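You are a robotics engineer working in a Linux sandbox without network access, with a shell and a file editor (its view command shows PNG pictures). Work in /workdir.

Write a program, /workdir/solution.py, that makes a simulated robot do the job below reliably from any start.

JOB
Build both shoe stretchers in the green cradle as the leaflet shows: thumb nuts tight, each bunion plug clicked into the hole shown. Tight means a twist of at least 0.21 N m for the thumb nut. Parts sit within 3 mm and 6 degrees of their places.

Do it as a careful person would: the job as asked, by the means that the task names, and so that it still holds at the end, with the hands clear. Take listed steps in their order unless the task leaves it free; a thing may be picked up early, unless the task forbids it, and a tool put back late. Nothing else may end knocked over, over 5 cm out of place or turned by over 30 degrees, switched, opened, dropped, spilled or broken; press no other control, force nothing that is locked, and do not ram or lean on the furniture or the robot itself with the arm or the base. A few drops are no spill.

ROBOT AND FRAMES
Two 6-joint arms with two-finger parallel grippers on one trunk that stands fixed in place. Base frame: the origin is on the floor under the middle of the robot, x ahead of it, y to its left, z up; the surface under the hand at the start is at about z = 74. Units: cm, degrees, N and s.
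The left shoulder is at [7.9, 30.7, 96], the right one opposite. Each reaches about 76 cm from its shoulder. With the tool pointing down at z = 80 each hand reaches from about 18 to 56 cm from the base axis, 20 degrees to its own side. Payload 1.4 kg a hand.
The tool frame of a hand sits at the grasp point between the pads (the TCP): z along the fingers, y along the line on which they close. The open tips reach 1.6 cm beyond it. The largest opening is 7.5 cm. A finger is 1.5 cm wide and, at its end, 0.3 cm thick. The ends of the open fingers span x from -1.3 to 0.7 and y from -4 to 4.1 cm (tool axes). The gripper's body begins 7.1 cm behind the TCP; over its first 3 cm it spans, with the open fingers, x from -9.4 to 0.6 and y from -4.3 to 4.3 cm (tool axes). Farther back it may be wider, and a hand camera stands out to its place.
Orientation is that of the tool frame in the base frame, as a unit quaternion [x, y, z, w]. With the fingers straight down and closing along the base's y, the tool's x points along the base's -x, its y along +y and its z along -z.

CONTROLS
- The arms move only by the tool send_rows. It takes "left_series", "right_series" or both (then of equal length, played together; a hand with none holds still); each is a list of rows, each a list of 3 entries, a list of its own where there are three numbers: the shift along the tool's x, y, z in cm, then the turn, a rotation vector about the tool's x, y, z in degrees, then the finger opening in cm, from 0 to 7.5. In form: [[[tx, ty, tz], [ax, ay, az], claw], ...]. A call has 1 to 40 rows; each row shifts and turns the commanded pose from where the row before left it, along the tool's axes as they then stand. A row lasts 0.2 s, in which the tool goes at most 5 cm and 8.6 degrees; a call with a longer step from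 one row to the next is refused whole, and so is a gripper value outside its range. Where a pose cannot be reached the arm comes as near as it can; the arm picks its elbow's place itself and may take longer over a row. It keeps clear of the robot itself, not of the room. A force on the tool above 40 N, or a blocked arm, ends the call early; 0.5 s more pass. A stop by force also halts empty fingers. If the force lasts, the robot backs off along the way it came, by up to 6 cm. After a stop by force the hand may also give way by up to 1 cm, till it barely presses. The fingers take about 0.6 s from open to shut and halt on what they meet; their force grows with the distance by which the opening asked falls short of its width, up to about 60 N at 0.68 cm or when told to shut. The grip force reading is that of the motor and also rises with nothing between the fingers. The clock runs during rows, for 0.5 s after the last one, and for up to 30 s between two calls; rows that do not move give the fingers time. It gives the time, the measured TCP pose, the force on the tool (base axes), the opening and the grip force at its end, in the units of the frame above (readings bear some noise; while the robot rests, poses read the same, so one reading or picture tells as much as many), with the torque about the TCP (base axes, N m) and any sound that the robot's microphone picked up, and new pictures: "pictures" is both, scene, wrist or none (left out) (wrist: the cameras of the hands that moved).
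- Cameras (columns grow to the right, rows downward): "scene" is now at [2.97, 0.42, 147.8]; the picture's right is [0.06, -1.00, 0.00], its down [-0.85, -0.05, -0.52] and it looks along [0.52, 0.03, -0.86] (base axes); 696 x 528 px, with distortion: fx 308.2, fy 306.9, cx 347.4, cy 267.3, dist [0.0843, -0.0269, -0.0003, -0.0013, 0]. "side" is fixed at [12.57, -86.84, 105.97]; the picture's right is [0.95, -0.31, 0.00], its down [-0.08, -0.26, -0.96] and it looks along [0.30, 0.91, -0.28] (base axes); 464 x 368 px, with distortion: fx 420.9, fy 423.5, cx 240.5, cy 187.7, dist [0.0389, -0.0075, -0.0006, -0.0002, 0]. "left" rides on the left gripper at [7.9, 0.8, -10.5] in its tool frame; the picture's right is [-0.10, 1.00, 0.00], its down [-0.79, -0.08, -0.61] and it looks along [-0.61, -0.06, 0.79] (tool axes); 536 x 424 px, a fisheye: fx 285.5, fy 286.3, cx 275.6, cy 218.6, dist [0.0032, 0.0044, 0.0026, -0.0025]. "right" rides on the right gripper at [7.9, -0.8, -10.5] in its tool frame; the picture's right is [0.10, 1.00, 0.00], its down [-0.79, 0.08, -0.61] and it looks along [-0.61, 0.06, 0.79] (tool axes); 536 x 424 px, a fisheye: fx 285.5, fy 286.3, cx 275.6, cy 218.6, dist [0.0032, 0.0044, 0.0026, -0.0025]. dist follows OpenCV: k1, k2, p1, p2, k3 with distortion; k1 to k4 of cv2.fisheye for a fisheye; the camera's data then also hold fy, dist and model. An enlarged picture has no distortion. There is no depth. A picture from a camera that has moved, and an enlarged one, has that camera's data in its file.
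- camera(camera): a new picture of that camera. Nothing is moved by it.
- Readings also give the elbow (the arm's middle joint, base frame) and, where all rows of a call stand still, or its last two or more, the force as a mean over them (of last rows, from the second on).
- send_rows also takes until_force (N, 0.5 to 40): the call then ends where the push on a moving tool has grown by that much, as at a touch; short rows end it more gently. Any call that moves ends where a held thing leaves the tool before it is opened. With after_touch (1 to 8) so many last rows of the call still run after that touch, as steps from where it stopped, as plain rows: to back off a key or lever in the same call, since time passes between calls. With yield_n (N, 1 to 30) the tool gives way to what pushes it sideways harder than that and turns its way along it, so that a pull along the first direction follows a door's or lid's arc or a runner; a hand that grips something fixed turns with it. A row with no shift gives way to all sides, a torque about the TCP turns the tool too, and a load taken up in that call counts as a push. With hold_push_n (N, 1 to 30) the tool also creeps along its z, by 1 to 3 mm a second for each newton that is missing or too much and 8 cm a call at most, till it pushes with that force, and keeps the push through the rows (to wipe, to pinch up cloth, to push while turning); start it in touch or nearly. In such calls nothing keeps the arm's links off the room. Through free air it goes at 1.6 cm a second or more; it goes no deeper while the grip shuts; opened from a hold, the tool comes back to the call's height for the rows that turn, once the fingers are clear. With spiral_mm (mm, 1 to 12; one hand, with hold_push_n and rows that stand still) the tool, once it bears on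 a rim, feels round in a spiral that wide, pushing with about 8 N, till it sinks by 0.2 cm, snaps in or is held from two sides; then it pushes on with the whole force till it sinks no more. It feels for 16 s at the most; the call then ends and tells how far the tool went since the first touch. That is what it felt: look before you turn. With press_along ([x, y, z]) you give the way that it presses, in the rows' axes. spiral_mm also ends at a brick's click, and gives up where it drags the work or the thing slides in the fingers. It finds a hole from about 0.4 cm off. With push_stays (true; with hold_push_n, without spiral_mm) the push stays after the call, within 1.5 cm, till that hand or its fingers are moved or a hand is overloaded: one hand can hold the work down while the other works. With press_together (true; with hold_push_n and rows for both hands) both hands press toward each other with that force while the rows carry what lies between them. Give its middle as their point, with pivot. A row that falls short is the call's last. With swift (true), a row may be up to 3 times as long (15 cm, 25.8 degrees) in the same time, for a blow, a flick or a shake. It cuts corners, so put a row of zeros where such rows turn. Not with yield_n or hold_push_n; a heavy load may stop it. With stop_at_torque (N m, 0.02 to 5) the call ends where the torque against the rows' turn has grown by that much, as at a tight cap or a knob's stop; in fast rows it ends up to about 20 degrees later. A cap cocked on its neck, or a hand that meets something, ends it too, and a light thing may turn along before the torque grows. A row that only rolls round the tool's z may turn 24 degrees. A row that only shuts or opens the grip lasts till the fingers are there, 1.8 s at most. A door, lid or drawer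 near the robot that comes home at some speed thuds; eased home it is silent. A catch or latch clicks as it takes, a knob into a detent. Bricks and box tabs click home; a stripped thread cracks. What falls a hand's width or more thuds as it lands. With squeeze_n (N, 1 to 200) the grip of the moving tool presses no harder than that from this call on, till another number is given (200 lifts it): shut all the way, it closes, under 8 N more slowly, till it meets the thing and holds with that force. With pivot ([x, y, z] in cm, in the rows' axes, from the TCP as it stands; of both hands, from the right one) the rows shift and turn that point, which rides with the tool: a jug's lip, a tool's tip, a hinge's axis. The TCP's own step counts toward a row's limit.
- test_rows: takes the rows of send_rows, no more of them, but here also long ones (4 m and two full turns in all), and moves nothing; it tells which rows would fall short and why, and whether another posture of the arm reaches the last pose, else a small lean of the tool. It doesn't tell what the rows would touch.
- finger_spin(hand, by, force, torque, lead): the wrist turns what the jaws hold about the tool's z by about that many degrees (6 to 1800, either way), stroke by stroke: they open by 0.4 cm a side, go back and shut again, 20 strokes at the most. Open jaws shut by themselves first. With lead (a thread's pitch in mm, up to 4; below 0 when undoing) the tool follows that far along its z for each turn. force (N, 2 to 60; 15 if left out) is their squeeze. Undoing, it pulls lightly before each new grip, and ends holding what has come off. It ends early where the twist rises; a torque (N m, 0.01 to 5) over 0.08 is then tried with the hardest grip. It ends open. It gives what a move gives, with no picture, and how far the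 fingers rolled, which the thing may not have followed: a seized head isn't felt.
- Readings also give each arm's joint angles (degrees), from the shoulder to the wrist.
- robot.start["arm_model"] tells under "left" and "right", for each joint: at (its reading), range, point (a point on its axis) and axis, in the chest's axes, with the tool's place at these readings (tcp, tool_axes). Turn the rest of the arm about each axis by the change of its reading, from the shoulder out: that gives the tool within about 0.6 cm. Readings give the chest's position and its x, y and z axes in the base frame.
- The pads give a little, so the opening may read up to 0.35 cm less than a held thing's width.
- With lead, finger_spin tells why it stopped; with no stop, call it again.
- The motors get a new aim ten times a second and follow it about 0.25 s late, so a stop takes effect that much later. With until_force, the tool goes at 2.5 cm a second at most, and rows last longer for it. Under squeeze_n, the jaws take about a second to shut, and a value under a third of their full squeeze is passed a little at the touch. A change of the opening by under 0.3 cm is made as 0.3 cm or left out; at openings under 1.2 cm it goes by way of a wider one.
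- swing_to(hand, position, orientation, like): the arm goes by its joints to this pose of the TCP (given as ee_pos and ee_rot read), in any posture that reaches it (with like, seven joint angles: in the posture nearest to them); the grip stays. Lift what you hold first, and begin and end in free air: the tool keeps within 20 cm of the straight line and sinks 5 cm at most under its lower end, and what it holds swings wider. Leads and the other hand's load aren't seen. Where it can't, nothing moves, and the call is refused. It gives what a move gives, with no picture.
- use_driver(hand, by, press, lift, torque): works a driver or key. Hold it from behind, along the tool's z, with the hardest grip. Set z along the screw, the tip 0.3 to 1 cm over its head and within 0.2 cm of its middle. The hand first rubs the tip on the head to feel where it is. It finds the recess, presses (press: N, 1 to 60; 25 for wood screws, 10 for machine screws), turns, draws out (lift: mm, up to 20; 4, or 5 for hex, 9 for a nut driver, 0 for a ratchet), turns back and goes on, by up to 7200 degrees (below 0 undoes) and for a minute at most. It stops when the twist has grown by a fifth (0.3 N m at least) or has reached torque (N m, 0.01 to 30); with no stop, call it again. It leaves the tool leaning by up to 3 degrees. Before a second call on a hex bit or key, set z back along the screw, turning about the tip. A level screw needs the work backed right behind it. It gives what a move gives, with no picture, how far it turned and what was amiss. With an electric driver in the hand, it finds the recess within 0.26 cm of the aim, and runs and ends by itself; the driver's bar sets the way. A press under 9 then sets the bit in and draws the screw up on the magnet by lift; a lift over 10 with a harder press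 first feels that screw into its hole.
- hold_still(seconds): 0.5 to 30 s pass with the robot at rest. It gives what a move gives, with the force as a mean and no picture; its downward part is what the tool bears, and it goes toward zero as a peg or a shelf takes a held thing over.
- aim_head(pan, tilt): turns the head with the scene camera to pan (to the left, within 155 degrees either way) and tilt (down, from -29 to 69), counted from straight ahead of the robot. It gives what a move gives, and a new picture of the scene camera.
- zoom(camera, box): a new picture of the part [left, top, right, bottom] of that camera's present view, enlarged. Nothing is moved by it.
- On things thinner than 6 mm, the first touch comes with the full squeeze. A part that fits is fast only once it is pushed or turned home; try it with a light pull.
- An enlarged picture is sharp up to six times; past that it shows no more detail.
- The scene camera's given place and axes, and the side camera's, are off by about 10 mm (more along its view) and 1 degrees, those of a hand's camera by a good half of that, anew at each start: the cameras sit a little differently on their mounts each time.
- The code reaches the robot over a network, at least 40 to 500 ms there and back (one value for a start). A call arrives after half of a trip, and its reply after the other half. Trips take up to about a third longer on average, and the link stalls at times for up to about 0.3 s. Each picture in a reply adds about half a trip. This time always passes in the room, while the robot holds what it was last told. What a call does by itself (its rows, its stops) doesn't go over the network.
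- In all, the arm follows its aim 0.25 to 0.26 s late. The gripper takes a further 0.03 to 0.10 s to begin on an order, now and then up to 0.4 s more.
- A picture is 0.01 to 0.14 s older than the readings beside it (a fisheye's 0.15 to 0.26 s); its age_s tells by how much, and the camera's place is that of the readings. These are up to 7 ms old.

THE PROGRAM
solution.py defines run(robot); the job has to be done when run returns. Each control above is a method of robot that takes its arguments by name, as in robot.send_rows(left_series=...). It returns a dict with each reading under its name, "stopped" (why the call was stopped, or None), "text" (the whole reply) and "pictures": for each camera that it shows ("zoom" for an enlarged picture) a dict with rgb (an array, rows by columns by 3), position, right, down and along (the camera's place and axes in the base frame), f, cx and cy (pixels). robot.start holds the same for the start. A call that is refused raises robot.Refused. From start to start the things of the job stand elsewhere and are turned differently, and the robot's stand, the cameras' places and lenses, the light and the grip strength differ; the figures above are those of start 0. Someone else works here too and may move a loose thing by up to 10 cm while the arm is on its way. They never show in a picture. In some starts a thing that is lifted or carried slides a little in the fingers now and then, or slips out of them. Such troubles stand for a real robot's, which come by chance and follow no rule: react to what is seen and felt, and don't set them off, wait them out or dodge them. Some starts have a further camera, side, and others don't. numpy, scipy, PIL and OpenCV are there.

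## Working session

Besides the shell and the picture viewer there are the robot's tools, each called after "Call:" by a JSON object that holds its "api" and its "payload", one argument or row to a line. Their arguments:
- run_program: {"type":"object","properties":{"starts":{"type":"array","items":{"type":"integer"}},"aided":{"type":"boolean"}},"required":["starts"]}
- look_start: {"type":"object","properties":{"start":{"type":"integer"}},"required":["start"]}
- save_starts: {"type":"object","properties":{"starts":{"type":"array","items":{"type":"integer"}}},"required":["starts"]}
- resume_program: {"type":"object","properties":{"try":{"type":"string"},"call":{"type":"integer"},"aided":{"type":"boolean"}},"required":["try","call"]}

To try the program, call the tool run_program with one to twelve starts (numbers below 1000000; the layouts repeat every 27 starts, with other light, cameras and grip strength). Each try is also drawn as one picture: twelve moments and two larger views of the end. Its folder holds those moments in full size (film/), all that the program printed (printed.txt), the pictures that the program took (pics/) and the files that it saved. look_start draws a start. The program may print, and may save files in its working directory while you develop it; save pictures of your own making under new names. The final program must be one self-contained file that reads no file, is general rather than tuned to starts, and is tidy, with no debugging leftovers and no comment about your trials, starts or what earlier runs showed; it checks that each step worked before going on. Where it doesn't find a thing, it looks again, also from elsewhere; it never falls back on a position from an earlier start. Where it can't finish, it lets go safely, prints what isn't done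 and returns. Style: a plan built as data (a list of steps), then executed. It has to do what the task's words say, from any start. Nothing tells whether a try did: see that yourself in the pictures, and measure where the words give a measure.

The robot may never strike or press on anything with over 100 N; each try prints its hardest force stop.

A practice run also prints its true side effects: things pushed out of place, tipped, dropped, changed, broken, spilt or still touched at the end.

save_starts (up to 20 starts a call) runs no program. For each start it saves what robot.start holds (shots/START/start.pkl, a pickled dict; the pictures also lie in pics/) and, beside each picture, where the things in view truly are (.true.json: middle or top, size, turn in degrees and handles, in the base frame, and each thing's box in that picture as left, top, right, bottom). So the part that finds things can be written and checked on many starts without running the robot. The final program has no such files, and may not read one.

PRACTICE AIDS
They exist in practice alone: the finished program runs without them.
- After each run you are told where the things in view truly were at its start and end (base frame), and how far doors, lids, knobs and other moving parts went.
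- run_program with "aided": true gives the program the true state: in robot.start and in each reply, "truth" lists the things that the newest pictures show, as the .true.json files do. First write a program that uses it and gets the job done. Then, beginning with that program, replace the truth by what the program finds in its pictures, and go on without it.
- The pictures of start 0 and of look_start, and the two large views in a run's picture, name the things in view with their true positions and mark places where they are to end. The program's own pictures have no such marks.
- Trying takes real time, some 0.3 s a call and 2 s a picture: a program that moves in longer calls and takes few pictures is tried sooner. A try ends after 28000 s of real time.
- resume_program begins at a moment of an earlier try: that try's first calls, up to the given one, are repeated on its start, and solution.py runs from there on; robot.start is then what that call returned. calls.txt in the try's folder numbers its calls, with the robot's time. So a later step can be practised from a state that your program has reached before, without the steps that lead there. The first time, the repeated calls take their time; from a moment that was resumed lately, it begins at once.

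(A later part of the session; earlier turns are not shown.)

```bash
cd /workdir && cat p/10_geometry.py p/20_shapes.py p/30_vision.py
```

```text
"""Builds the two shoe stretchers of the leaflet in the green cradle.

All poses are 4x4 matrices in the bench frame: its origin lies on the board under the middle of the
cradle, x points away from the robot and z up. Lengths are in cm. A twist is a small shift and
rotation vector, in bench axes, about the origin of the thing that it moves.
"""
from collections import Counter, namedtuple
from copy import copy
from functools import partial

import cv2
import numpy as np
from scipy.spatial import ConvexHull
from scipy.spatial.transform import Rotation

DEG = np.pi / 180
X, Y, Z = np.eye(3)
DOWN = np.diag([-1., 1, -1])        # the tool's axes when it points straight down
RANDOM = np.random.default_rng(0)


class Trouble(Exception):
    """A move or a check did not work out."""


# ---------------------------------------------------------------------------------- geometry

def unit(v):
    return v / (np.linalg.norm(v, axis=-1, keepdims=True) + 1e-12)


def turn(vector):
    return Rotation.from_rotvec(vector).as_matrix()


def rotvec(R):
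    return Rotation.from_matrix(R).as_rotvec()


def pose(R=np.eye(3), p=np.zeros(3)):
    R, p = np.asarray(R, float), np.asarray(p, float)
    T = np.zeros(np.broadcast_shapes(R.shape[:-2], p.shape[:-1]) + (4, 4))
    T[..., :3, :3], T[..., :3, 3], T[..., 3, 3] = R, p, 1
    return T


def shift(x, y, z):
    return pose(p=[x, y, z])


def inverse(T):
    R = np.swapaxes(T[..., :3, :3], -1, -2)
    return pose(R, -(R @ T[..., :3, 3:])[..., 0])


def apply(T, points):
    return np.asarray(points, float) @ T[:3, :3].T + T[:3, 3]


def nudge(T, twist):
    return pose(turn(twist[3:]) @ T[:3, :3], T[:3, 3] + twist[:3])


def between(A, B):
    """The twist that takes pose A to pose B."""
    return np.r_[B[:3, 3] - A[:3, 3], rotvec(B[:3, :3] @ A[:3, :3].T)]


def carry(source, point):
    """The matrix that turns a twist about the point source into the same motion about another point."""
    A = np.eye(6)
    A[:3, 3:] = np.cross(point - source, np.eye(3))
    return A


def pointing(direction, to=Z):
    """The least rotation that makes a direction point another way, or straight up."""
    axis = np.cross(direction, to)
    angle = np.arctan2(np.linalg.norm(axis), direction @ to)
    return turn(angle * (unit(axis) if np.linalg.norm(axis) > 1e-6 else X))


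def spins(step):
    return turn(np.arange(0, 360, step)[:, None] * DEG * Z)


def doubt(across, up, lean, yaw):
    """The covariance of a pose, from its spreads in cm and degrees."""
    return np.diag(np.r_[across, across, up, lean * DEG, lean * DEG, yaw * DEG] ** 2)


# ---------------------------------------------------------------------------------- shapes

DECK, TABLE, LANE = 1.4, -0.87, 6.2
TOE_HOLES = [(-5.04, 3.6), (-2.44, 3.1), (0.16, 2.68), (1.86, 2.68), (3.56, 2.68)]
HOLE_LINE = 0.48


class Shape:
    """The edges of a thing, to lay over pictures, and its convex pieces, which hide and obstruct."""

    def __init__(self, step=0.06):
        self.corners, self.edges, self.pieces, self.step = np.zeros((0, 3)), [], [], step

    def loft(self, rings, material, splits=()):
        G = np.array(rings, float)
        count, n, first = len(G), G.shape[1], len(self.corners)
        self.corners = np.vstack([self.corners, G.reshape(-1, 3)])
        H = np.roll(G, -1, 1)
        normals, middles = unit(np.cross(H[1:] - G[:-1], G[1:] - H[:-1])), (G[1:] + G[:-1]) / 2
        normals *= np.sign((normals * (middles - middles.mean(1, keepdims=True))).sum())
        caps = [unit(np.cross(G[i], H[i]).sum(0)) for i in (0, -1)]
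        caps = [np.tile(c * np.sign(c @ (G[i].mean(0) - G.mean((0, 1)))), (1, n, 1)) for c, i in zip(caps, (0, -1))]
        faces = np.concatenate([caps[0], normals, caps[1]])
        for i in range(count):
            for j in range(n):
                a = first + i * n
                self.edges.append((a + j, a + (j + 1) % n, faces[i, j], faces[i + 1, j], material, False))
                if i < count - 1:
                    self.edges.append((a + j, a + n + j, normals[i, j - 1], normals[i, j], material, False))
        cuts = [0, *splits, count - 1]
        self.pieces += [G[a:b + 1].reshape(-1, 3) for a, b in zip(cuts, cuts[1:])]
        return self

    def box(self, x0, x1, y0, y1, z0, z1, material):
        return self.loft([[(x0, y0, z), (x1, y0, z), (x1, y1, z), (x0, y1, z)] for z in (z0, z1)], material)

    def turned(self, at, profile, material, axis=2, n=20):
        angles = np.arange(n) * 2 * np.pi / n
        circle = np.c_[np.cos(angles), np.sin(angles), np.zeros(n)] * 2 / (1 + np.cos(np.pi / n))
        return self.loft([at + np.roll(r * circle + h * Z, (axis + 1) % 3, 1) for r, h in profile], material)

    def patch(self, rim, facing):
        """A dark flat patch on the surface."""
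        rim, first = np.array(rim, float), len(self.corners)
        self.corners = np.vstack([self.corners, rim])
        for j in range(len(rim)):
            k = (j + 1) % len(rim)
            self.edges.append((first + j, first + k, facing, unit(rim[j] + rim[k] - 2 * rim.mean(0)), 'hole', True))
        return self

    def hole(self, at, radius, slope=0., up=1.):
        angles = np.arange(16) * np.pi / 8
        rim = at + 1.01 * radius * np.c_[np.cos(angles), np.sin(angles), slope * np.cos(angles)]
        return self.patch(rim, up * unit(np.array([-slope, 0, 1.])))

    def done(self):
        a, b, face1, face2, material, flat = map(np.array, zip(*self.edges))
        along = self.corners[b] - self.corners[a]
        counts = np.maximum(1, np.round(np.linalg.norm(along, axis=1) / self.step)).astype(int)
        counts[(face1 * face2).sum(1) > 0.99999] = 0
        e = np.repeat(np.arange(len(a)), counts)
        self.tangents = along[e] / counts[e, None]
        order = np.arange(len(e)) - np.repeat(np.cumsum(counts) - counts, counts) + 0.5
        self.points = self.corners[a[e]] + self.tangents * order[:, None]
        self.face1, self.face2, self.material, self.flat = face1[e], face2[e], material[e], flat[e]
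        self.sharp = (self.face1 * self.face2).sum(1) < 0.5
        self.outward = np.where(self.flat[:, None], self.face2, self.face1 + self.face2)
        self.middle = (self.corners.min(0) + self.corners.max(0)) / 2
        self.radius = np.linalg.norm(self.corners - self.middle, axis=1).max()
        self.solids = []
        for piece in self.pieces:
            planes = ConvexHull(piece).equations
            planes = planes[np.unique(np.round(planes, 3), axis=0, return_index=True)[1]]
            centre = (piece.max(0) + piece.min(0)) / 2
            self.solids.append((planes, centre, np.linalg.norm(piece - centre, axis=1).max()))
        return self

    def hides(self, eye, points, grow):
        """Which points have this shape between them and the eye, all in the shape's own frame."""
        hidden, rays = np.zeros(len(points), bool), points - eye
        squares = (rays * rays).sum(1)
        for planes, centre, radius in self.solids:
            nearest = eye + np.clip(rays @ (centre - eye) / squares, 0, 1)[:, None] * rays
            i = np.flatnonzero((((nearest - centre) ** 2).sum(1) < (radius + grow + 0.05) ** 2) & ~hidden)
            if len(i):
                rate = rays[i] @ planes[:, :3].T
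                rate[np.abs(rate) < 1e-9] = 1e-9
                t = (grow - planes[:, :3] @ eye - planes[:, 3]) / rate
                hidden[i] = np.where(rate < 0, t, 0).max(1).clip(0) < np.where(rate > 0, t, 1).min(1).clip(None, 1)
        return hidden

    def distance(self, points):
        """A lower bound on the distance of each point from the shape, below zero inside it."""
        return np.min([(points @ planes[:, :3].T + planes[:, 3]).max(-1) for planes, _, _ in self.solids], 0)


def bench_shape():
    s = Shape(0.1).box(-15.4, 15.4, -11.93, 11.93, 0, DECK - 0.03, 'green')
    s.box(-17.86, 17.84, -43.85, 43.85, TABLE + 0.05, 0, 'board')
    for side in (1, -1):
        y, foot = side * LANE, DECK - 0.03
        for k in (1, -1):
            s.box(5.03, 11., *sorted([y + k * 2.9, y + k * 3.32]), foot, DECK + 0.48, 'rail')
            s.box(-10.81, -6.09, *sorted([y + k * 1.91, y + k * 2.27]), foot, DECK + 0.55, 'rail')
            s.box(*sorted([-8.45 + k * 2., -8.45 + k * 2.36]), y - 1.91, y + 1.91, foot, DECK + 0.55, 'rail')
        s.box(-11.45, 11.45, side * 40.46 - 1.4, side * 40.46 + 1.4, 0, 1.31, 'rack')
        for x in (-9, -3, 3, 9):
            s.hole([x, side * 40.46, 1.31], 0.33)
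    return s.done()


def leaflet_shape():
    """The sheet lies in its own xy plane, with x running up from its foot."""
    s = Shape(0.2).box(0, 30.1, -20.6, 20.6, -0.2, 0, 'rail')
    for rim in ([(8.13, -7.07), (8.13, -12.43), (1.13, -12.45), (1.13, -7.05)],
                [(24.97, 16.19), (24.01, 11.73), (18.95, 13.7), (20.11, 18.41)],
                [(9., 11.7), (7.4, 6.2), (1.4, 8.8), (3., 14.4)]):
        s.patch([(x, y, 0) for x, y in rim], Z)
    return s.done()


def spindle_shape():
    s = Shape().box(3.06, 11.95, -2.77, 2.77, 0, 0.6, 'metal').box(2.65, 4.7, -0.62, 0.62, 0, 2.3, 'metal')
    s.box(-10.27, -6.63, -1.75, 1.75, 0, 2.2, 'metal')
    pins = [(x, k * 2.12, 0.6, top) for x, top in ((6.2, 3.8), (10.5, 3.4)) for k in (1, -1)]
    for x, y, foot, top in pins + [(-9.4, 0, 2.2, 6.4), (-7.3, 0, 2.2, 4.)]:
        s.turned([x, y, 0], [(0.29, foot), (0.29, top - 0.15), (0.2, top)], 'pin')
    s.turned(1.4 * Z, [(0.33, -13.), (0.33, 2.65)], 'rod', axis=0)
    return s.turned(1.4 * Z, [(0.78, -14.98), (1.24, -14.7), (1.24, -13.31), (0.78, -13.02)], 'black', axis=0).done()


def toe_shape(side, wood):
    rings = []
    for x, y, z in [(-6.65, 1.36, 3.6), (-3.65, 1.56, 3.6), (-1.43, 1.77, 2.68), (1.5, 1.77, 2.68),
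                    (3.5, 1.6, 2.68), (5., 1.08, 2.68), (6., 0.36, 2.25), (6.65, -0.91, 1.83)]:
        r = 0.5 if x > 6.5 else 0.88
        bend = [(x, y - r + r * np.cos(a), z - r + r * np.sin(a)) for a in np.linspace(0, np.pi / 2, 5)]
        rings.append([(x, -1.8, 0), (x, y, 0), *bend, (x, -1.8, z)])
    s = Shape().loft(np.array(rings) * [1, side, 1], wood, splits=[2])
    for i, (x, z) in enumerate(TOE_HOLES):
        s.hole([x, -HOLE_LINE * side, z], 0.32, slope=-0.414 * (i == 1))
    return s.done()


def heel_shape(wood):
    rings, r = [], 0.52
    for d, z in [(0, 0)] + [(r - r * np.cos(a), 2.8 - r + r * np.sin(a)) for a in np.linspace(0, np.pi / 2, 4)]:
        back = [(-0.49 - (2.6 - d) * np.cos(a), (2.69 - d) * np.sin(a), z) for a in np.linspace(-90, 90, 17) * DEG]
        rings.append([(3.21, d - 2.7, z), *back, (3.21, 2.7 - d, z)])
    return Shape().loft(rings, wood).hole([0, 0, 2.8], 0.34).hole([2.1, 0, 2.8], 0.34).done()


def nut_shape():
    s = Shape().turned([0, 0, 0], [(1.39, -0.36), (1.39, 0.74), (1.27, 0.9)], 'brass', n=32)
    s.turned([0, 0, 0], [(0.77, -0.9), (0.77, -0.36)], 'brass')
    return s.hole([0, 0, 0.9], 0.32).hole([0, 0, -0.9], 0.32, up=-1.).done()


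def plug_shape(r, material):
    """The origin lies under the head, where the stem begins."""
    s = Shape(0.04).turned([0, 0, 0], [(r, 0), (r, 0.84), (0.72 * r, 1.26), (0.2 * r, 1.4)], material, n=28)
    return s.turned([0, 0, 0], [(0.17, -0.8), (0.26, -0.65), (0.26, 0)], material, n=14).done()


FINGERTIPS = np.array([0.2, 0, 1.6])
FINGER_RINGS = [(1.6, -0.22, 0.6, 0.03, 0.23), (1.5, -0.34, 0.7, 0, 0.29), (-1.05, -2.5, 0.7, 0, 0.73),
                (-3.6, -5.3, 0.7, 0.2, 1.78), (-4.8, -8.9, 0.7, 0.3, 2.28), (-5.8, -8.9, 0.7, 0.4, 2.45)]


def finger_shape(side):
    """In the tool's axes, with the pad at y = 0."""
    rings = [[(x0, y0, z), (x1, y0, z), (x1, y1, z), (x0, y1, z)] for z, x0, x1, y0, y1 in FINGER_RINGS]
    return Shape().loft(np.array(rings) * [1, side, 1], 'finger', splits=[2, 3]).done()


BENCH, LEAFLET = bench_shape(), leaflet_shape()
FINGERS = {side: finger_shape(side) for side in (1, -1)}
PALM = Shape(0.5).box(-9.4, 0.8, -5.2, 5.2, -10., -5.63, 'finger').done()


# ---------------------------------------------------------------------------------- vision

# How an outline of each material shows: weights on the step, from outside to inside, of
# log(R/G), log(G/B) and log brightness, and on the size of the brightness step whatever its sign.
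CONTRAST = {
    'green': (-4, 0, 0, 0), 'board': (0, 5, 0, 0), 'metal': (2.5, -5, 0, 1), 'pin': (2, -4, 0, 1.5),
    'rod': (2, -3, 0, 0), 'cedar': (4, 0, 0, 0.5), 'beech': (2, 2, 0, 2.5), 'rack': (4, 0, -1, 0.5),
    'blue': (-1.2, -1.2, 0, 0), 'black': (0, -1, -1.3, 0), 'brass': (1, 2.5, 0, 0.3), 'hole': (0, 0, -2, 0),
    'rail': (0, 0, 0, 2.5), 'crease': (0, 0, 0, 2.5), 'finger': (0, 0, -1.3, 0),
}
PIXEL_NOISE = 2.
Outline = namedtuple('Outline', 'points pixels normals materials')


def tones(rgb):
    f = np.log(rgb + 8)
    return np.stack([f[..., 0] - f[..., 1], f[..., 1] - f[..., 2], f.mean(-1)], -1)


def sample(image, pixels):
    pixels = pixels.astype(np.float32)
    return cv2.remap(image, pixels[..., 0], pixels[..., 1], cv2.INTER_LINEAR, borderMode=cv2.BORDER_REPLICATE)


class Body:
    """A shape at a pose that is known within a covariance."""

    def __init__(self, shape, T, cov=None, grow=-0.02):
        self.shape, self.T, self.cov, self.grow = shape, T, cov, grow
        self.match, self.shown = 0., 0


class View:
    """A picture, the pose of its camera and the parts of the hand that are in it."""

    def __init__(self, picture, to_bench=np.eye(4), scale=1.):
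        u, _, v = np.linalg.svd(np.array([picture['right'], picture['down'], picture['along']], float).T)
        self.T = to_bench @ pose(u @ v, picture['position'])
        self.focal = np.array([picture['f'], picture.get('fy', picture['f'])]) * scale
        self.centre = (np.array([picture['cx'], picture['cy']]) + 0.5) * scale - 0.5
        self.model, self.dist = picture.get('model'), picture.get('dist')
        rgb = cv2.resize(np.asarray(picture['rgb'], np.float32), None, fx=scale, fy=scale, interpolation=cv2.INTER_AREA)
        self.rgb = cv2.GaussianBlur(rgb, (0, 0), 0.6)
        self.hand = []

    def project(self, points):
        P = (points - self.T[:3, 3]) @ self.T[:3, :3]
        x, y, z, k = P[..., 0], P[..., 1], P[..., 2], self.dist
        if self.model == 'fisheye':
            r = np.hypot(x, y) + 1e-9
            t = np.minimum(np.arctan2(r, z), 1.7)
            s = t * t
            scale = t * (1 + s * (k[0] + s * (k[1] + s * (k[2] + s * k[3])))) / r
            return np.stack([x * scale, y * scale], -1) * self.focal + self.centre
        x, y = x / np.maximum(z, 0.1), y / np.maximum(z, 0.1)
        if self.model == 'radial':
            s = np.minimum(x * x + y * y, 2.2)
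            g = 1 + s * (k[0] + s * (k[1] + s * k[4]))
            x, y = (x * g + 2 * k[2] * x * y + k[3] * (s + 2 * x * x), y * g + k[2] * (s + 2 * y * y) + 2 * k[3] * x * y)
        return np.stack([x, y], -1) * self.focal + self.centre

    def inside(self, pixels):
        ok = ((pixels > 3) & (pixels < np.array(self.rgb.shape[1::-1]) - 4)).all(-1)
        return ok & (np.linalg.norm(pixels - self.centre, axis=-1) < 285) if self.model == 'fisheye' else ok

    def box(self, points):
        """The least part of the picture that holds these points and has the picture's proportions."""
        pixels, size = self.project(points), np.array(self.rgb.shape[1::-1], float)
        low, high = np.clip(pixels.min(0), 0, size), np.clip(pixels.max(0), 0, size)
        half = size * np.clip(((high - low) / size).max(), 0.2, 0.7) / 2
        middle = np.clip((low + high) / 2, half, size - half)
        return [int(v) for v in np.r_[middle - half, middle + half]]

    def clear(self, points, bodies):
        """Which points are hidden neither by the bodies nor by the hand."""
        ok = np.ones(len(points), bool)
        for body in [*self.hand, *bodies]:
            N = inverse(body.T)
            ok[ok] = ~body.shape.hides(apply(N, self.T[:3, 3]), apply(N, points[ok]), body.grow)
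        return ok

    def outline(self, body):
        """The edge points of a body that face the camera, a few pixels apart."""
        s, R = body.shape, body.T[:3, :3]
        rays = apply(inverse(body.T), self.T[:3, 3]) - s.points
        front1, front2 = np.einsum('ij,ij->i', rays, s.face1) > 0, np.einsum('ij,ij->i', rays, s.face2) > 0
        rim = (front1 != front2) | s.flat
        i = np.flatnonzero(np.where(s.flat, front1, rim | (front1 & front2 & s.sharp)))
        points = apply(body.T, s.points[i])
        pixels = self.project(points)
        along = self.project(points + s.tangents[i] @ R.T) - pixels
        ok = self.inside(pixels)
        run = np.cumsum(ok * np.minimum((1 + s.flat[i]) * np.linalg.norm(along, axis=1) / 3, 1))
        ok &= np.diff(np.floor(run), prepend=0) > 0
        i, points, pixels, along = i[ok], points[ok], pixels[ok], along[ok]
        normals = unit(np.c_[-along[:, 1], along[:, 0]])
        normals[((self.project(points + 0.01 * s.outward[i] @ R.T) - pixels) * normals).sum(1) < 0] *= -1
        return Outline(points, pixels, normals, np.where(rim[i], s.material[i], 'crease'))

    def edges(self, line, reach):
        """Along each normal of an outline: the offsets of the likeliest edges and how well they suit."""
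        steps = np.arange(-reach - 3, reach + 4)
        rays = line.pixels[:, None] + steps[:, None] * line.normals[:, None]
        aside = (line.normals[:, ::-1] * [-1, 1])[:, None]
        profile = sum(sample(self.rgb, rays + k * aside) for k in (-1, 0, 1)) / 3
        slope = np.linalg.norm(profile[:, 2:] - profile[:, :-2], axis=2)
        before, here, after = slope[:, 1:-3], slope[:, 2:-2], slope[:, 3:-1]
        F = tones(profile)
        step = (F[:, :-6] + F[:, 1:-5] - F[:, 5:-1] - F[:, 6:]) / 2
        weights = np.array([CONTRAST[m] for m in line.materials])
        suit = (step * weights[:, None, :3]).sum(2) + np.abs(step[..., 2]) * weights[:, 3:]
        suit = np.where((here > before) & (here >= after), np.clip(suit - 0.1, 0, 1) * here / (here + 8), 0)
        offsets = steps[3:-3] + 0.5 * (after - before) / np.maximum(2 * here - before - after, 1e-6)
        best = np.argsort(-suit, 1)[:, :4]
        return np.take_along_axis(offsets, best, 1), np.take_along_axis(suit, best, 1)

    def gradient(self, line):
        """How far each point moves along its normal, in pixels, for a shift along each bench axis."""
        return np.stack([((self.project(line.points + 1e-3 * e) - line.pixels) * line.normals).sum(1) * 1e3
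                         for e in (X, Y, Z)], 1)


def search(J, offsets, suit, reach):
    """The parameters, each of unit spread, that lay the most outline points on edges."""
    pick = RANDOM.permutation(len(J))[:250]
    J, offsets, suit = J[pick], offsets[pick], suit[pick]
    grid, n = np.arange(-reach - 1, reach + 1.1, 0.5), J.shape[1]
    mean, best, spread = np.zeros(n), np.zeros(n), np.eye(n)
    for width in np.geomspace(max(reach / 6, 1.2), 1, 6):
        table = (suit[:, None] * np.exp(-0.5 * ((grid[:, None] - offsets[:, None]) / width) ** 2)).max(2)
        table[:, [0, -1]] = 0
        tries = np.vstack([best, mean + RANDOM.standard_normal((600, n)) @ spread.T])
        at = np.clip(np.round((tries @ J.T + reach + 1) * 2), 0, len(grid) - 1).astype(int)
        score = table[np.arange(len(J)), at].sum(1) * 60 / max(len(J), 60) - 0.25 * (tries ** 2).sum(1)
        top = tries[np.argsort(-score)[:25]]
        best, mean = top[0], (top.mean(0) + top[0]) / 2
        spread = np.linalg.cholesky(1.5 * np.cov(top.T) + 1e-3 * np.eye(n))
    return best


def root(cov):
    values, vectors = np.linalg.eigh(cov)
    return vectors * np.sqrt(np.maximum(values, 0))


def align(views, bodies, others=(), eye=None, held=None):
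    """Moves the bodies, within their covariances, till their outlines lie on the edges in the views.

    The others only hide things. The eye is a body that carries the camera, the hand and the held
    body along; it is moved as well. Sets each body's cov, match (0 to 1) and shown (points in view).
    """
    movers = [b for b in (*bodies, eye) if b is not None and b.cov is not None]
    blocks = {b: slice(6 * i, 6 * i + 6) for i, b in enumerate(movers)}
    priors = {b: (b.T, root(b.cov)) for b in movers}
    riders = [(r, inverse(eye.T) @ r.T) for v in views for r in (v, *v.hand, held) if r] if eye else []
    z = np.zeros(6 * len(movers))

    def place():
        for b, (T, spread) in priors.items():
            b.T = nudge(T, spread @ z[blocks[b]])
        for rider, T in riders:
            rider.T = nudge(eye.T @ T, priors[held][1] @ z[blocks[held]]) if rider is held else eye.T @ T

    def measure(chosen, span):
        rows = []
        for view in views:
            lines = [view.outline(b) for b in chosen]
            ok = view.clear(np.vstack([line.points for line in lines]), [*bodies, *others])
            for b, line, keep in zip(chosen, lines, np.split(ok, np.cumsum([len(line.points) for line in lines]))):
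                if keep.sum() >= 4:
                    line = Outline(*[column[keep] for column in line])
                    g, J = view.gradient(line), np.zeros((keep.sum(), len(z)))
                    for mover, sign in ((b, 1), (None if b is held else eye, -1)):
                        if mover in blocks:
                            lever = np.cross(line.points - mover.T[:3, 3], g)
                            J[:, blocks[mover]] = sign * np.c_[g, lever] @ priors[mover][1]
                    rows.append((b, view, line, J))
        if not rows:
            return None
        J = np.vstack([row[3] for row in rows])
        reach = 4 if span is None else int(np.clip(3 * np.percentile(np.linalg.norm(J[:, span], axis=1), 80) + 2, 4, 50))
        offsets, suit = map(np.vstack, zip(*[view.edges(line, reach) for _, view, line, _ in rows]))
        return J, offsets, suit, reach, np.concatenate([[bodies.index(row[0])] * len(row[3]) for row in rows])

    vague = [b for b in bodies if b.cov is not None and b.cov[0, 0] + b.cov[1, 1] > 0.12 ** 2]
    for mover in [eye] * (eye is not None) + vague:
        chosen = [b for b in bodies if b is not held and b not in vague] if mover is eye else [mover]
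        for scale in (1., 0.3):
            seen = measure(chosen, blocks[mover]) if chosen else None
            if seen is None or seen[3] <= 4:
                break
            J, offsets, suit, reach, _ = seen
            z[blocks[mover]] += scale * search(scale * J[:, blocks[mover]], offsets, suit, reach)
            place()
            if reach < 12:
                break
    info, weight, owner = np.eye(len(z)), np.zeros(0), np.zeros(0)
    for widths in ((2.5, 2, 1.5, 1.2), (1.2, 1, 1, 1)):
        seen = measure(bodies, None)
        if seen is None:
            break
        J, offsets, suit, _, owner = seen
        dz = np.zeros(len(z))
        for width in widths:
            votes = suit * np.exp(-0.5 * ((offsets - (J @ dz)[:, None]) / width) ** 2)
            total = votes.sum(1)
            aim, weight = (votes * offsets).sum(1) / (total + 1e-12), total / (total + 0.15)
            info = J.T @ (J * weight[:, None]) / PIXEL_NOISE ** 2 + np.eye(len(z))
            dz = np.linalg.solve(info, J.T @ (weight * aim) / PIXEL_NOISE ** 2 - z)
        z += dz
        place()
    posterior = np.linalg.inv(info)
    for b, (_, spread) in priors.items():
        b.cov = spread @ posterior[blocks[b], blocks[b]] @ spread.T
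    for i, b in enumerate(bodies):
        b.shown = int((owner == i).sum())
        b.match = weight[owner == i].mean() if b.shown else 0.
```

```bash
cd /workdir && cat p/40_arm.py p/50_kinds.py
```

```text
# ---------------------------------------------------------------------------------- arms

JOINTS = [0, 1, 3, 4, 5, 6]
PLAY = np.array([0.22, 0.09, 0.07, 0.06, 0.09, 0.09]) * DEG      # half the backlash of each joint
FRICTION = np.array([0.27, 0.65, 0.55, 0.45, 0.4, 0.4]) * DEG    # how far each joint trails its aim
SCATTER = np.array([0.1, 0.3, 0.3, 0.17, 0.13, 0.12]) * DEG      # how far off it ends a small move
STIFFNESS = np.array([8000, 8000, 8000, 1000, 1000, 1000])       # N cm for each radian
# Spreads of the errors of an arm: its foot, joint zeros, sag, joint scales, backlash, the links,
# the camera's mount, and what is left over near one posture, at the joints and at the tool.
FLAWS = np.r_[[1.] * 3, [1. * DEG] * 3, [1.7 * DEG] * 6, [0.5 * DEG] * 6, [0.6 * DEG] * 6, [0.05 * DEG] * 6,
              [0.15 * DEG] * 15, [0.5] * 3, [0.5 * DEG] * 3, [0.07 * DEG] * 6, [0.05] * 3, [0.12 * DEG] * 3]


def hand_bodies(tool, width, grow):
    """The two fingers and the palm, as the hand's camera sees them."""
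    fingers = [Body(shape, tool @ shift(0.08, side * width / 2, -0.13), grow=grow) for side, shape in FINGERS.items()]
    return [*fingers, Body(PALM, tool, grow=grow)]


class Chain:
    """The geometry of one arm, as its motors count it."""

    def __init__(self, model, chest):
        self.q0, self.limits = np.array(model['at'])[JOINTS] * DEG, np.array(model['range'])[JOINTS] * DEG
        self.points = apply(chest, np.array(model['point'])[JOINTS])
        self.axes = unit(np.array(model['axis'])[JOINTS]) @ chest[:3, :3].T
        u, _, v = np.linalg.svd(np.array(model['tool_axes']).T)
        self.T0 = chest @ pose(u @ v, model['tcp'])
        foot, shoulder, elbow, wrist, across, roll = self.points
        crossing = roll + self.axes[5] * ((across - roll) @ self.axes[5])
        self.crossing = apply(inverse(self.T0), crossing)
        self.shoulder = np.hypot(*(shoulder - foot)[:2]), shoulder[2]
        self.links = np.linalg.norm(elbow - shoulder), np.linalg.norm(wrist - elbow)
        self.wrist = np.linalg.norm(crossing - wrist)
        self.zero, self.signs = np.zeros(6), np.ones(6)
        self.signs = np.sign(self.solve(self.forward(self.q0 + 0.01)[0]) - self.solve(self.T0))
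        self.zero = self.q0 - self.solve(self.T0)

    def forward(self, q):
        """The tool's pose, its Jacobian and the frames of the links, each with its origin on its joint."""
        T, links = np.eye(4), []
        for R, point in zip(turn(self.axes * (q - self.q0)[:, None]), self.points):
            T = T @ pose(R, point - R @ point)
            links.append(pose(T[:3, :3], apply(T, point)))
        links, T = np.array(links), T @ self.T0
        axes = (links[:, :3, :3] @ self.axes[..., None])[..., 0]
        return T, np.vstack([np.cross(axes, T[:3, 3] - links[:, :3, 3]).T, axes.T]), links

    def solve(self, T):
        """Joint angles for any array of poses; the elbow comes out straight where they are too far."""
        x, a = T[..., :3, 0], T[..., :3, 2]
        W = T[..., :3, :3] @ self.crossing + T[..., :3, 3]
        dx, dy = W[..., 0] - self.points[0, 0], W[..., 1] - self.points[0, 1]
        bearing = np.arctan2(dy, dx)
        c, s = np.cos(bearing), np.sin(bearing)
        pitch = np.arctan2(a[..., 0] * c + a[..., 1] * s, -a[..., 2])
        cp, sp = np.cos(pitch), np.sin(pitch)
        ahead = np.stack([c * cp, s * cp, sp], -1)
        roll = np.arctan2((x * np.cross(a, ahead)).sum(-1), -(x * ahead).sum(-1))
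        r = np.hypot(dx, dy) - self.shoulder[0] - self.wrist * sp
        h = W[..., 2] - self.shoulder[1] + self.wrist * cp
        upper, lower = self.links
        bend = np.arccos(np.clip((r * r + h * h - upper ** 2 - lower ** 2) / (2 * upper * lower), -1, 1))
        rise = np.arctan2(h, r) + np.arctan2(lower * np.sin(bend), upper + lower * np.cos(bend))
        side = np.arcsin(np.clip(a[..., 1] * c - a[..., 0] * s, -1, 1))
        return np.stack([-bearing, -rise, bend, rise - bend - pitch, side, roll], -1) * self.signs + self.zero

    def slack(self, q):
        """How well, in degrees, the joints keep from their ends and the elbow from being straight."""
        ends = np.minimum(q - self.limits[:, 0], self.limits[:, 1] - q).min(-1) / DEG
        return np.min([2 * ends + 24, 8 * ends - 14, (q[..., 2] - self.zero[2]) / DEG], 0)


class Arm:
    """One arm. It learns from pictures where its tool truly is, and leads its joints against their friction."""

    def __init__(self, robot, name):
        self.robot, self.name, self.side, self.to_bench = robot, name, 1 if name == 'left' else -1, np.eye(4)
        self.chain = self.geometry()
        self.flaws, self.cov = np.zeros(len(FLAWS)), np.diag(FLAWS ** 2)
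        self.q, self.play = self.chain.q0, np.zeros(6)
        self.bias, self.friction = np.zeros(6), FRICTION.copy()
        self.aim = self.commanded = self.held = None
        self.claw, self.snaps = 7.5, 0
        self.read(robot.start)
        self.camera = inverse(self.read_pose) @ View(robot.start['pictures'][name]).T
        self.mount, self.finger_views = np.eye(4), []

    def geometry(self):
        start = self.robot.start
        chest = pose(np.array(start['chest axes']).T, start['chest position'])
        return Chain(start['arm_model'][self.name], self.to_bench @ chest)

    def refer_to(self, to_bench):
        self.to_bench, self.aim = to_bench, None
        self.chain = self.geometry()

    def read(self, reply, path=()):
        """Takes over the readings of a reply; the path tells from which side each joint came."""
        self.reply, self.width = reply, reply[self.name + '_gripper_width']
        R = Rotation.from_quat(reply[self.name + '_ee_rot']).as_matrix()
        self.read_pose = self.to_bench @ pose(R, reply[self.name + '_ee_pos'])
        q = np.array(reply[self.name + '_joint angles'])[JOINTS] * DEG
        T, J, _ = self.chain.forward(q)
        weights = np.r_[[0.04 * DEG / 0.015] * 3, [1.] * 3] ** 2
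        q = q + np.linalg.solve(J.T @ (J * weights[:, None]) + np.eye(6), J.T @ (weights * between(T, self.read_pose)))
        steps = np.diff([self.q, *path, q], axis=0)
        if len(path):
            steps = np.vstack([steps[:-2], steps[-2:].sum(0)]) if len(path) == 1 else steps[:-1]
        for step in steps:
            self.play = np.clip(self.play - step / PLAY, -1, 1)
        moved = np.linalg.norm(q - self.q)
        keep = np.r_[np.ones(len(FLAWS) - 12), [np.exp(-moved / (3 * DEG))] * 6, [np.exp(-moved / (25 * DEG))] * 6]
        self.flaws = self.flaws * keep
        self.cov = self.cov * np.outer(keep, keep) + np.diag((1 - keep ** 2) * FLAWS ** 2)
        self.q = q

    def model(self, q, play):
        """The true pose of the tool at these motor angles, its Jacobian, and how the flaws bear on it."""
        T, J, links = self.chain.forward(q)
        T = T @ self.mount
        lever = np.cross(T[:3, 3] - 10 * T[:3, 2] - links[:, :3, 3], -Z) / 30
        tilts = [carry(L[:3, 3], T[:3, 3])[:, 3:] @ L[:3, :3] for L in links[:5]]
        effect = np.hstack([carry(links[0, :3, 3], T[:3, 3]), J, J * (lever * J[3:].T).sum(1), J * (q - self.chain.q0),
                            J * play, *tilts, np.kron(np.eye(2), T[:3, :3]), J, np.eye(6)])
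        return nudge(T, effect @ self.flaws + J @ (PLAY * play)), J, effect

    def tool(self):
        return self.model(self.q, self.play)[0]

    def tool_cov(self):
        effect = self.model(self.q, self.play)[2]
        return effect @ self.cov @ effect.T

    def learn(self, T, cov):
        """Takes in that the tool was seen at T, within cov."""
        expected, _, effect = self.model(self.q, self.play)
        prior = effect @ self.cov @ effect.T
        gain = self.cov @ effect.T @ np.linalg.inv(prior)
        self.cov = self.cov - gain @ (prior - cov) @ gain.T
        for _ in range(3):
            self.flaws = self.flaws + gain @ between(self.tool(), T)

    def rough_joints(self, tools):
        """Nearly the joint angles for an array of true tool poses."""
        foot, tip = shift(*self.chain.points[0]), self.mount @ nudge(np.eye(4), self.flaws[-18:-12])
        return self.chain.solve(foot @ inverse(nudge(foot, self.flaws[:6])) @ tools @ inverse(tip)) - self.flaws[6:12]

    def joints(self, T, play=np.zeros(6)):
        """The motor angles that bring the tool truly to T."""
        q = self.rough_joints(T)
        for _ in range(10):
            if self.chain.slack(q) < -20:
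                break
            now, J, _ = self.model(q, play)
            step = np.linalg.solve(J, between(now, T))
            q = q + step * min(1, 0.2 / (np.abs(step).max() + 1e-9))
            if np.abs(step).max() < 1e-4 and self.chain.slack(q) > 0:
                return q
        raise Trouble(f'the {self.name} arm does not reach that far')

    def reset(self):
        """Sets the commanded pose afresh to where the arm stands, which takes any push off it."""
        self.aim = self.q + self.bias
        self.commanded = self.chain.forward(self.aim)[0]
        T = inverse(self.to_bench) @ self.commanded
        self.read(self.robot.swing_to(hand=self.name, position=T[:3, 3].tolist(), like=np.insert(self.aim / DEG, 2, 0).tolist(),
                                      orientation=Rotation.from_matrix(T[:3, :3]).as_quat().tolist()))

    def send(self, aims, claw=None, path=(), **options):
        """Commands these motor angles, one for each row. Returns why the call was stopped, if it was."""
        self.claw = self.claw if claw is None else float(np.clip(claw, 0, 7.5))
        rows = []
        for aim in aims:
            first, goal = self.aim, self.chain.forward(aim)[0]
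            step = between(self.commanded, goal)
            parts = int(max(np.linalg.norm(step[:3]) / 4.5, np.linalg.norm(step[3:]) / (8 * DEG))) + 1
            for k in range(1, parts + 1):
                after = goal if k == parts else self.chain.forward(first + (aim - first) * k / parts)[0]
                row = inverse(self.commanded) @ after
                slide, twist = np.round([row[:3, 3], rotvec(row[:3, :3]) / DEG], 2)     # as finely as the robot takes them
                rows.append([slide.tolist(), twist.tolist(), self.claw])
                self.commanded = self.commanded @ pose(turn(twist * DEG), slide)
            self.aim = aim
        self.aim = None
        for k in range(0, len(rows), 40):
            reply = self.robot.send_rows(**{self.name + '_series': rows[k:k + 40]}, **options)
            self.snaps += 'snap' in reply['text']
            if reply['stopped']:
                self.read(reply)
                return reply['stopped']
        self.aim = aims[-1]
        self.read(reply, path)

    def follow(self, path, claw=None, free=True):
        """Takes the links through these joint angles, each motor leading by its friction and backlash.

        From a move through free air the arm also learns how much lead it needs.
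        """
        if self.aim is None:
            self.reset()
        before, last, aims = self.q, self.q + PLAY * self.play, []
        way, aim = np.zeros(6), self.aim
        for q in path:
            moving = np.abs(q - last) > 0.04 * DEG
            way, last = np.where(moving, np.sign(q - last), way), np.where(moving, q, last)
            aim = np.where(way != 0, q + self.bias + way * (self.friction + PLAY), aim)
            aims.append(aim)
        stopped = self.send([*aims, aim], claw, path)
        if stopped:
            raise Trouble(f'the {self.name} arm stopped: {stopped}')
        if free and np.abs(self.aim - self.q - self.bias).max() > 2.4 * DEG:
            self.aim = None
        if not free or self.aim is None:
            return
        surprise = np.clip(self.aim - self.q - self.bias - way * self.friction, -DEG, DEG) * np.abs(way)
        stuck = (self.q - before) * way < 0.03 * DEG if len(path) == 1 else np.zeros(6, bool)
        surprise = np.where(stuck, way * np.maximum(surprise * way, 0.2 * DEG), surprise)
        self.bias = np.clip(self.bias + 0.35 * surprise, -2.5 * DEG, 2.5 * DEG)
        self.friction = np.clip(self.friction + 0.25 * surprise * way, 0.5 * FRICTION, 2 * FRICTION)

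    def line(self, A, B, step=1.5):
        """Joint angles along the straight way from one tool pose to another."""
        twist = between(A, B)
        count = int(max(np.linalg.norm(twist[:3]) / step, np.linalg.norm(twist[3:]) / (6 * DEG))) + 1
        return [self.joints(nudge(A, twist * k / count)) for k in range(1, count + 1)]

    def move(self, T, claw=None, step=1.5, free=True):
        self.follow(self.line(self.tool(), T, step), claw, free)

    def settle(self, T, seats, height):
        """Holds the hand so far over T that sinking brings the seats, points in the tool frame, exactly there.

        Each joint that moves adds its own scatter, so only those are moved that are worth it. The joints
        of the wrist stick on small steps, so they take a run-up, from the side that lifts the seats.
        """
        subsets = [np.flatnonzero([k >> j & 1 for j in range(6)]) for k in range(1, 64)]
        for tried in range(10):
            now, J, _ = self.model(self.q, self.play)
            maps = [carry(now[:3, 3], seat)[:3] for seat in apply(now, seats)]
            rise = np.mean(maps, 0)[2]
            landed = np.eye(6) - np.outer(J[:, 1], rise) / (rise @ J[:, 1])
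            W = np.vstack([*[m[:2] @ landed / (0.055 * len(maps) ** 0.5) for m in maps],
                           landed[3:] / ([[1.6], [1.6], [1 + 5 * T[2, 2] ** 2]] * np.array(DEG)), rise / 0.4])
            miss, A = W @ between(now, T), W @ J
            miss[-1] += height / 0.4
            if miss @ miss < 1.2 + 0.15 * tried:
                return
            noise, options = (A ** 2).sum(0) * SCATTER ** 2, []
            for some in subsets:
                step = np.zeros(6)
                step[some] = np.linalg.solve(A[:, some].T @ A[:, some] + np.eye(len(some)) / (4 * DEG) ** 2, A[:, some].T @ miss)
                step[np.abs(step) < 0.045 * DEG] = 0
                if step.any():
                    options.append((((miss - A @ step) ** 2).sum() + 0.6 * noise[step != 0].sum(), step))
            if options:
                step = min(options, key=lambda option: option[0])[1]
                goal = self.q + PLAY * self.play + step
                run_up = np.where((step != 0) & (np.arange(6) > 2), np.sign(rise @ J) * 2.2 * DEG, 0)
                self.follow([goal + run_up] * 2 * int(run_up.any()) + [goal])

    def sink(self, depth, point):
        """Lowers a point of the tool frame by turning the shoulder alone, so that no other joint adds its scatter."""
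        now, J, _ = self.model(self.q, self.play)
        rate = carry(now[:3, 3], apply(now, point))[2] @ J[:, 1]
        steps = np.linspace(0, -depth / rate, int(depth / 0.2) + 2)[1:]
        self.follow([self.q + PLAY * self.play + step * np.eye(6)[1] for step in steps], free=False)

    def push(self, force, point):
        """Bears straight down for a moment at a point of the tool frame.

        Each motor leads by just the torque that this takes, so that the hand neither slides nor turns.
        """
        if self.aim is None:
            self.reset()
        now, J, _ = self.model(self.q, self.play)
        lead = -force * carry(now[:3, 3], apply(now, point))[2] @ J / STIFFNESS
        return self.send([self.aim + share * lead for share in (0.15, 0.3, 0.5, 0.7, 0.85, 1, 1, 1, 0.7, 0.4, 0.15, 0, 0)])

    def bear(self, force):
        """Bears down by the robot's own force control, which pushes harder than the motors' lead but less straight."""
        if self.aim is None:
            self.reset()
        self.send([self.aim] * 15, hold_push_n=force, press_along=(-self.tool()[2, :3]).tolist())
        self.aim = None

    def grip(self, claw, squeeze=None, wait=1):
        """Opens or shuts the fingers while the arm stays where it is."""
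        if self.aim is None:
            self.reset()
        self.send([self.aim] * wait, claw, **({'squeeze_n': squeeze} if squeeze else {}))

    def picture(self, box=None):
        """A view from the hand's camera, posed by the arm's model."""
        if box:
            return self.pose_view(View(self.robot.zoom(camera=self.name, box=box)['pictures']['zoom'], scale=0.5))
        return self.pose_view(View(self.robot.camera(camera=self.name)['pictures'][self.name]))

    def pose_view(self, view):
        tool = self.tool()
        view.T, view.hand = tool @ inverse(self.mount) @ self.camera, hand_bodies(tool, self.width, 0.12)
        return view

    def find_mount(self, view):
        """Works out how the camera sits on the hand, from the fingers in a view just taken and in earlier ones."""
        def fit(depth):
            eye, matches = Body(None, self.camera @ shift(0, 0, depth), doubt(0.4, 0.4, 0.5, 0.5)), []
            for seen, width in 2 * self.finger_views:
                *fingers, palm = hand_bodies(np.eye(4), width, -0.02)
                seen.T, seen.hand = eye.T, []
                align([seen], fingers, [palm], eye)
                eye.cov = eye.cov + doubt(0.05, 0.05, 0.08, 0.08)
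                matches += [finger.match for finger in fingers]
            return np.mean(matches), eye.T

        self.finger_views.append((copy(view), self.width))
        self.mount = self.camera @ inverse(max(map(fit, range(-3, 4)), key=lambda found: found[0])[1])
        self.pose_view(view)

# ---------------------------------------------------------------------------------- the parts and the hand

def hand_points():
    """Points on the left hand: place in the tool frame, side of the finger that carries it (or 0), and coarseness."""
    rings, rows = np.array(FINGER_RINGS), []
    for z in (1.58, 1.45, 1., 0.5, 0., -0.5, -1.05, -1.8, -2.7, -3.6, -4.2, -4.8, -5.8):
        x0, x1, y0, y1 = [np.interp(-z, -rings[:, 0], rings[:, k]) for k in range(1, 5)]
        x0, x1, coarse = x0 - 0.17, x1 + 0.15, int(z < -1.1)
        xs = np.linspace(x0, x1, int((x1 - x0) / (0.5 + 0.7 * coarse)) + 2)
        rows += [(x, side * y, z, side, coarse) for side in (1, -1) for x, y in [(x0, y0), (x1, y0), *zip(xs, [y1] * len(xs))]]
    rim = [(x, y) for x in np.linspace(-9, 0.5, 7) for y in np.linspace(-4.4, 4.4, 7) if x in (-9, 0.5) or abs(y) > 4]
    rows += [(x, y, z, 0, 2) for x, y in rim for z in (-6.6, -8.8)]
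    rows += [(-4.4 + 3 * np.cos(a), 3 * np.sin(a), z, 0, 2) for a in np.arange(8) * np.pi / 4 for z in (-11, -14, -17, -20)]
    rows += [(x, 0.08 * x, -11.7, 0, 2) for x in np.arange(0, 8, 1.)]
    rows += [(x, y, z, 0, 2) for x, z in ((7.2, -11.3), (8.85, -10.), (10.2, -11.75), (8.5, -13.)) for y in (-0.2, 0.9, 2.)]
    rows = np.array(rows)
    return rows[:, :3], rows[:, 3:4] * Y / 2, rows[:, 4].astype(int)


def hand(opening, side=1):
    """The points of the left or the right hand in its tool frame, for any array of openings."""
    mirror = np.stack(np.broadcast_arrays(1, side, 1), -1)[..., None, :]
    return (HAND + HAND_SPREAD * np.asarray(opening)[..., None, None]) * mirror


HAND, HAND_SPREAD, HAND_GRAIN = hand_points()
PADS = [((0., 0, 0.7), 0.), ((0.15, 0, 1.15), 0.4), ((0.3, 0, 1.3), 1.), ((0.5, 0, 1.42), 6.5)]     # points to grip with, and their cost
Grip = namedtuple('Grip', 'tool middle width opening cost')


class Kind:
    """One sort of part: its shape and colour, and how it can lie, be held and be put in.

    rests: the part's directions that can point up, the usual one first; stages: those to put it down on.
    holds: middle of the grip, closing axis, width, finger clearance and cost. The fingers may come from
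    any side around the closing axis. seats: the points that must meet their counterparts; gap: how high
    over its place the part stays if they miss; slide: how high over it the hand may leave it to slide home.
    A round part is the same all round its z axis.
    """

    def __init__(self, name, shape, colour, rests, stages, holds, squeeze, seats, gap, anchor=None, round=False, slide=0.):
        self.name, self.shape, self.colour, self.squeeze, self.round = name, shape, colour, squeeze, round
        self.seats, self.gap, self.slide = np.array(seats, float), gap, slide
        self.least_shown = 15 * shape.radius ** 0.7     # so many points of the outline it takes to judge a match
        self.rests, self.stages = [[pointing(unit(np.array(up, float))) for up in ups] for ups in (rests, stages)]
        self.anchor = shape.middle if anchor is None else np.array(anchor)
        self.hull = shape.points[np.unique(np.round(shape.points / 0.8), axis=0, return_index=True)[1]]
        self.grips = []
        for middle, axis, width, room, cost in holds:
            y = np.array(axis, float)
            start = unit(np.cross(np.cross(y, -Z), y)) if abs(y[2]) < 0.9 else X
            for sign in (1,) if round and abs(y[2]) < 0.9 else (1, -1):
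                for z in turn(np.arange(0, 360, 5)[:, None] * DEG * y) @ start:
                    for pad, shallow in PADS[:2 + 2 * round]:
                        tool = pose(np.c_[np.cross(sign * y, z), sign * y, z], middle) @ pose(p=-np.array(pad))
                        gaps = shape.distance(apply(tool, hand(width + 0.4)))
                        if gaps[HAND_GRAIN == 2].min() > 0.4 and (width > 0.6 or gaps.min() > 0.1):
                            self.grips.append(Grip(tool, np.array(middle), width, min(width + 2 * room, 7.5), cost + shallow))
        self.tools = np.array([g.tool for g in self.grips])

    def height(self, R):
        """How high the part's origin is over flat ground when it is turned by R."""
        return -(self.shape.corners @ R[2]).min()

    def alike(self, T, step=15):
        """All poses that cannot be told from T; a round part's first one has its y axis level."""
        if not self.round:
            return T[None]
        level = T @ pose(turn(np.arctan2(T[2, 1], T[2, 0]) * Z))
        return level @ pose(spins(step))

    def nearest(self, T, U):
        """Of the poses that cannot be told from T, the one that is turned most like U."""
        M = T[:3, :3].T @ U[:3, :3]
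        return T @ pose(turn(np.arctan2(M[1, 0] - M[0, 1], M[0, 0] + M[1, 1]) * Z)) if self.round else T


def tilts(*degrees):
    return [(np.sin(a * DEG), 0, np.cos(a * DEG)) for a in degrees]


def toe_kind(side, wood):
    holds = [((x, -0.015 * side, 1.5), Y, 3.57, 0.45, cost) for x, cost in ((-0.4, 0.), (1.2, 0.5))]
    holds.append(((-4.6, -0.15 * side, 2.5), Y, 3.32, 0.5, 2.))
    holds.append(((0.2, -0.4 * side, 1.34), Z, 2.68, 0.7, 2.))
    rests = [Z, Y, -Y, (-0.1, 0, -1), X]
    return Kind(f"{'left' if side > 0 else 'right'} {wood} toe half", toe_shape(side, wood), wood, rests, rests, holds, 40,
                [(TOE_HOLES[i][0], -HOLE_LINE * side, 0) for i in (1, 3)], 3.2, slide=0.6)


def heel_kind(wood):
    holds = [((0.8, 0, 1.4), Y, 5.39, 0.8, 0.), ((0.05, 0, 1.4), X, 6.3, 0.6, 1.), ((0.9, 0, 1.4), Z, 2.8, 0.7, 2.)]
    return Kind(f'{wood} heel block', heel_shape(wood), wood, [Z, -Z, Y, -Y, -X], [Z, Y, -Y, -X], holds, 40,
                [(0, 0, 0), (2.1, 0, 0)], 4.2)


def plug_kind(name, r, colour, rests):
    holds = [((0, 0, 0.5), Y, 2 * r, 0.55, 0.), ((0, 0, 0.8), Y, 2 * r, 0.55, 0.2), ((0, 0, 0.3), Z, 2.2, 0.6, 3.),
             ((0, 0, -0.75), Y, 0.52, 0.9, 12.)]
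    return Kind(name, plug_shape(r, colour), colour, rests, tilts(90, 120), holds, 25, [(0, 0, -0.8)], 0.8, (0, 0, 0.62), True, 0.15)


SPINDLE = Kind('spindle', spindle_shape(), 'black', [Z, (0, 1, 0.3), (0, -1, 0.3), (0.14, 0, -1)], tilts(0, -4.2, 5),
               [((x, 0, 1.4), Y, 0.66, 1., cost) for x, cost in ((-1., 0.), (-3., 1.5), (1., 1.5))], 60,
               [(-8.45, 0, 0), (8., 0, 0)], 0.55, (-14, 0, 1.4))
TOES = {(wood, side): toe_kind(side, wood) for wood in ('beech', 'cedar') for side in (1, -1)}
HEELS = {wood: heel_kind(wood) for wood in ('beech', 'cedar')}
NUT = Kind('thumb nut', nut_shape(), 'brass', tilts(0, 41, 90, 180), [Z, X],
           [((0, 0, 0.2), Y, 2.78, 0.6, 0.), ((0, 0, 0), Z, 1.8, 0.6, 2.)], 30, [(0, 0, -0.9)], 1.4, (0, 0, 0.27), True, 0.5)
SMALL_PLUG = plug_kind('small bunion plug', 0.8, 'blue', tilts(90, 0, 52, 152, 180))
LARGE_PLUG = plug_kind('large bunion plug', 1.15, 'black', tilts(0, 39, 90, 160, 180))
```

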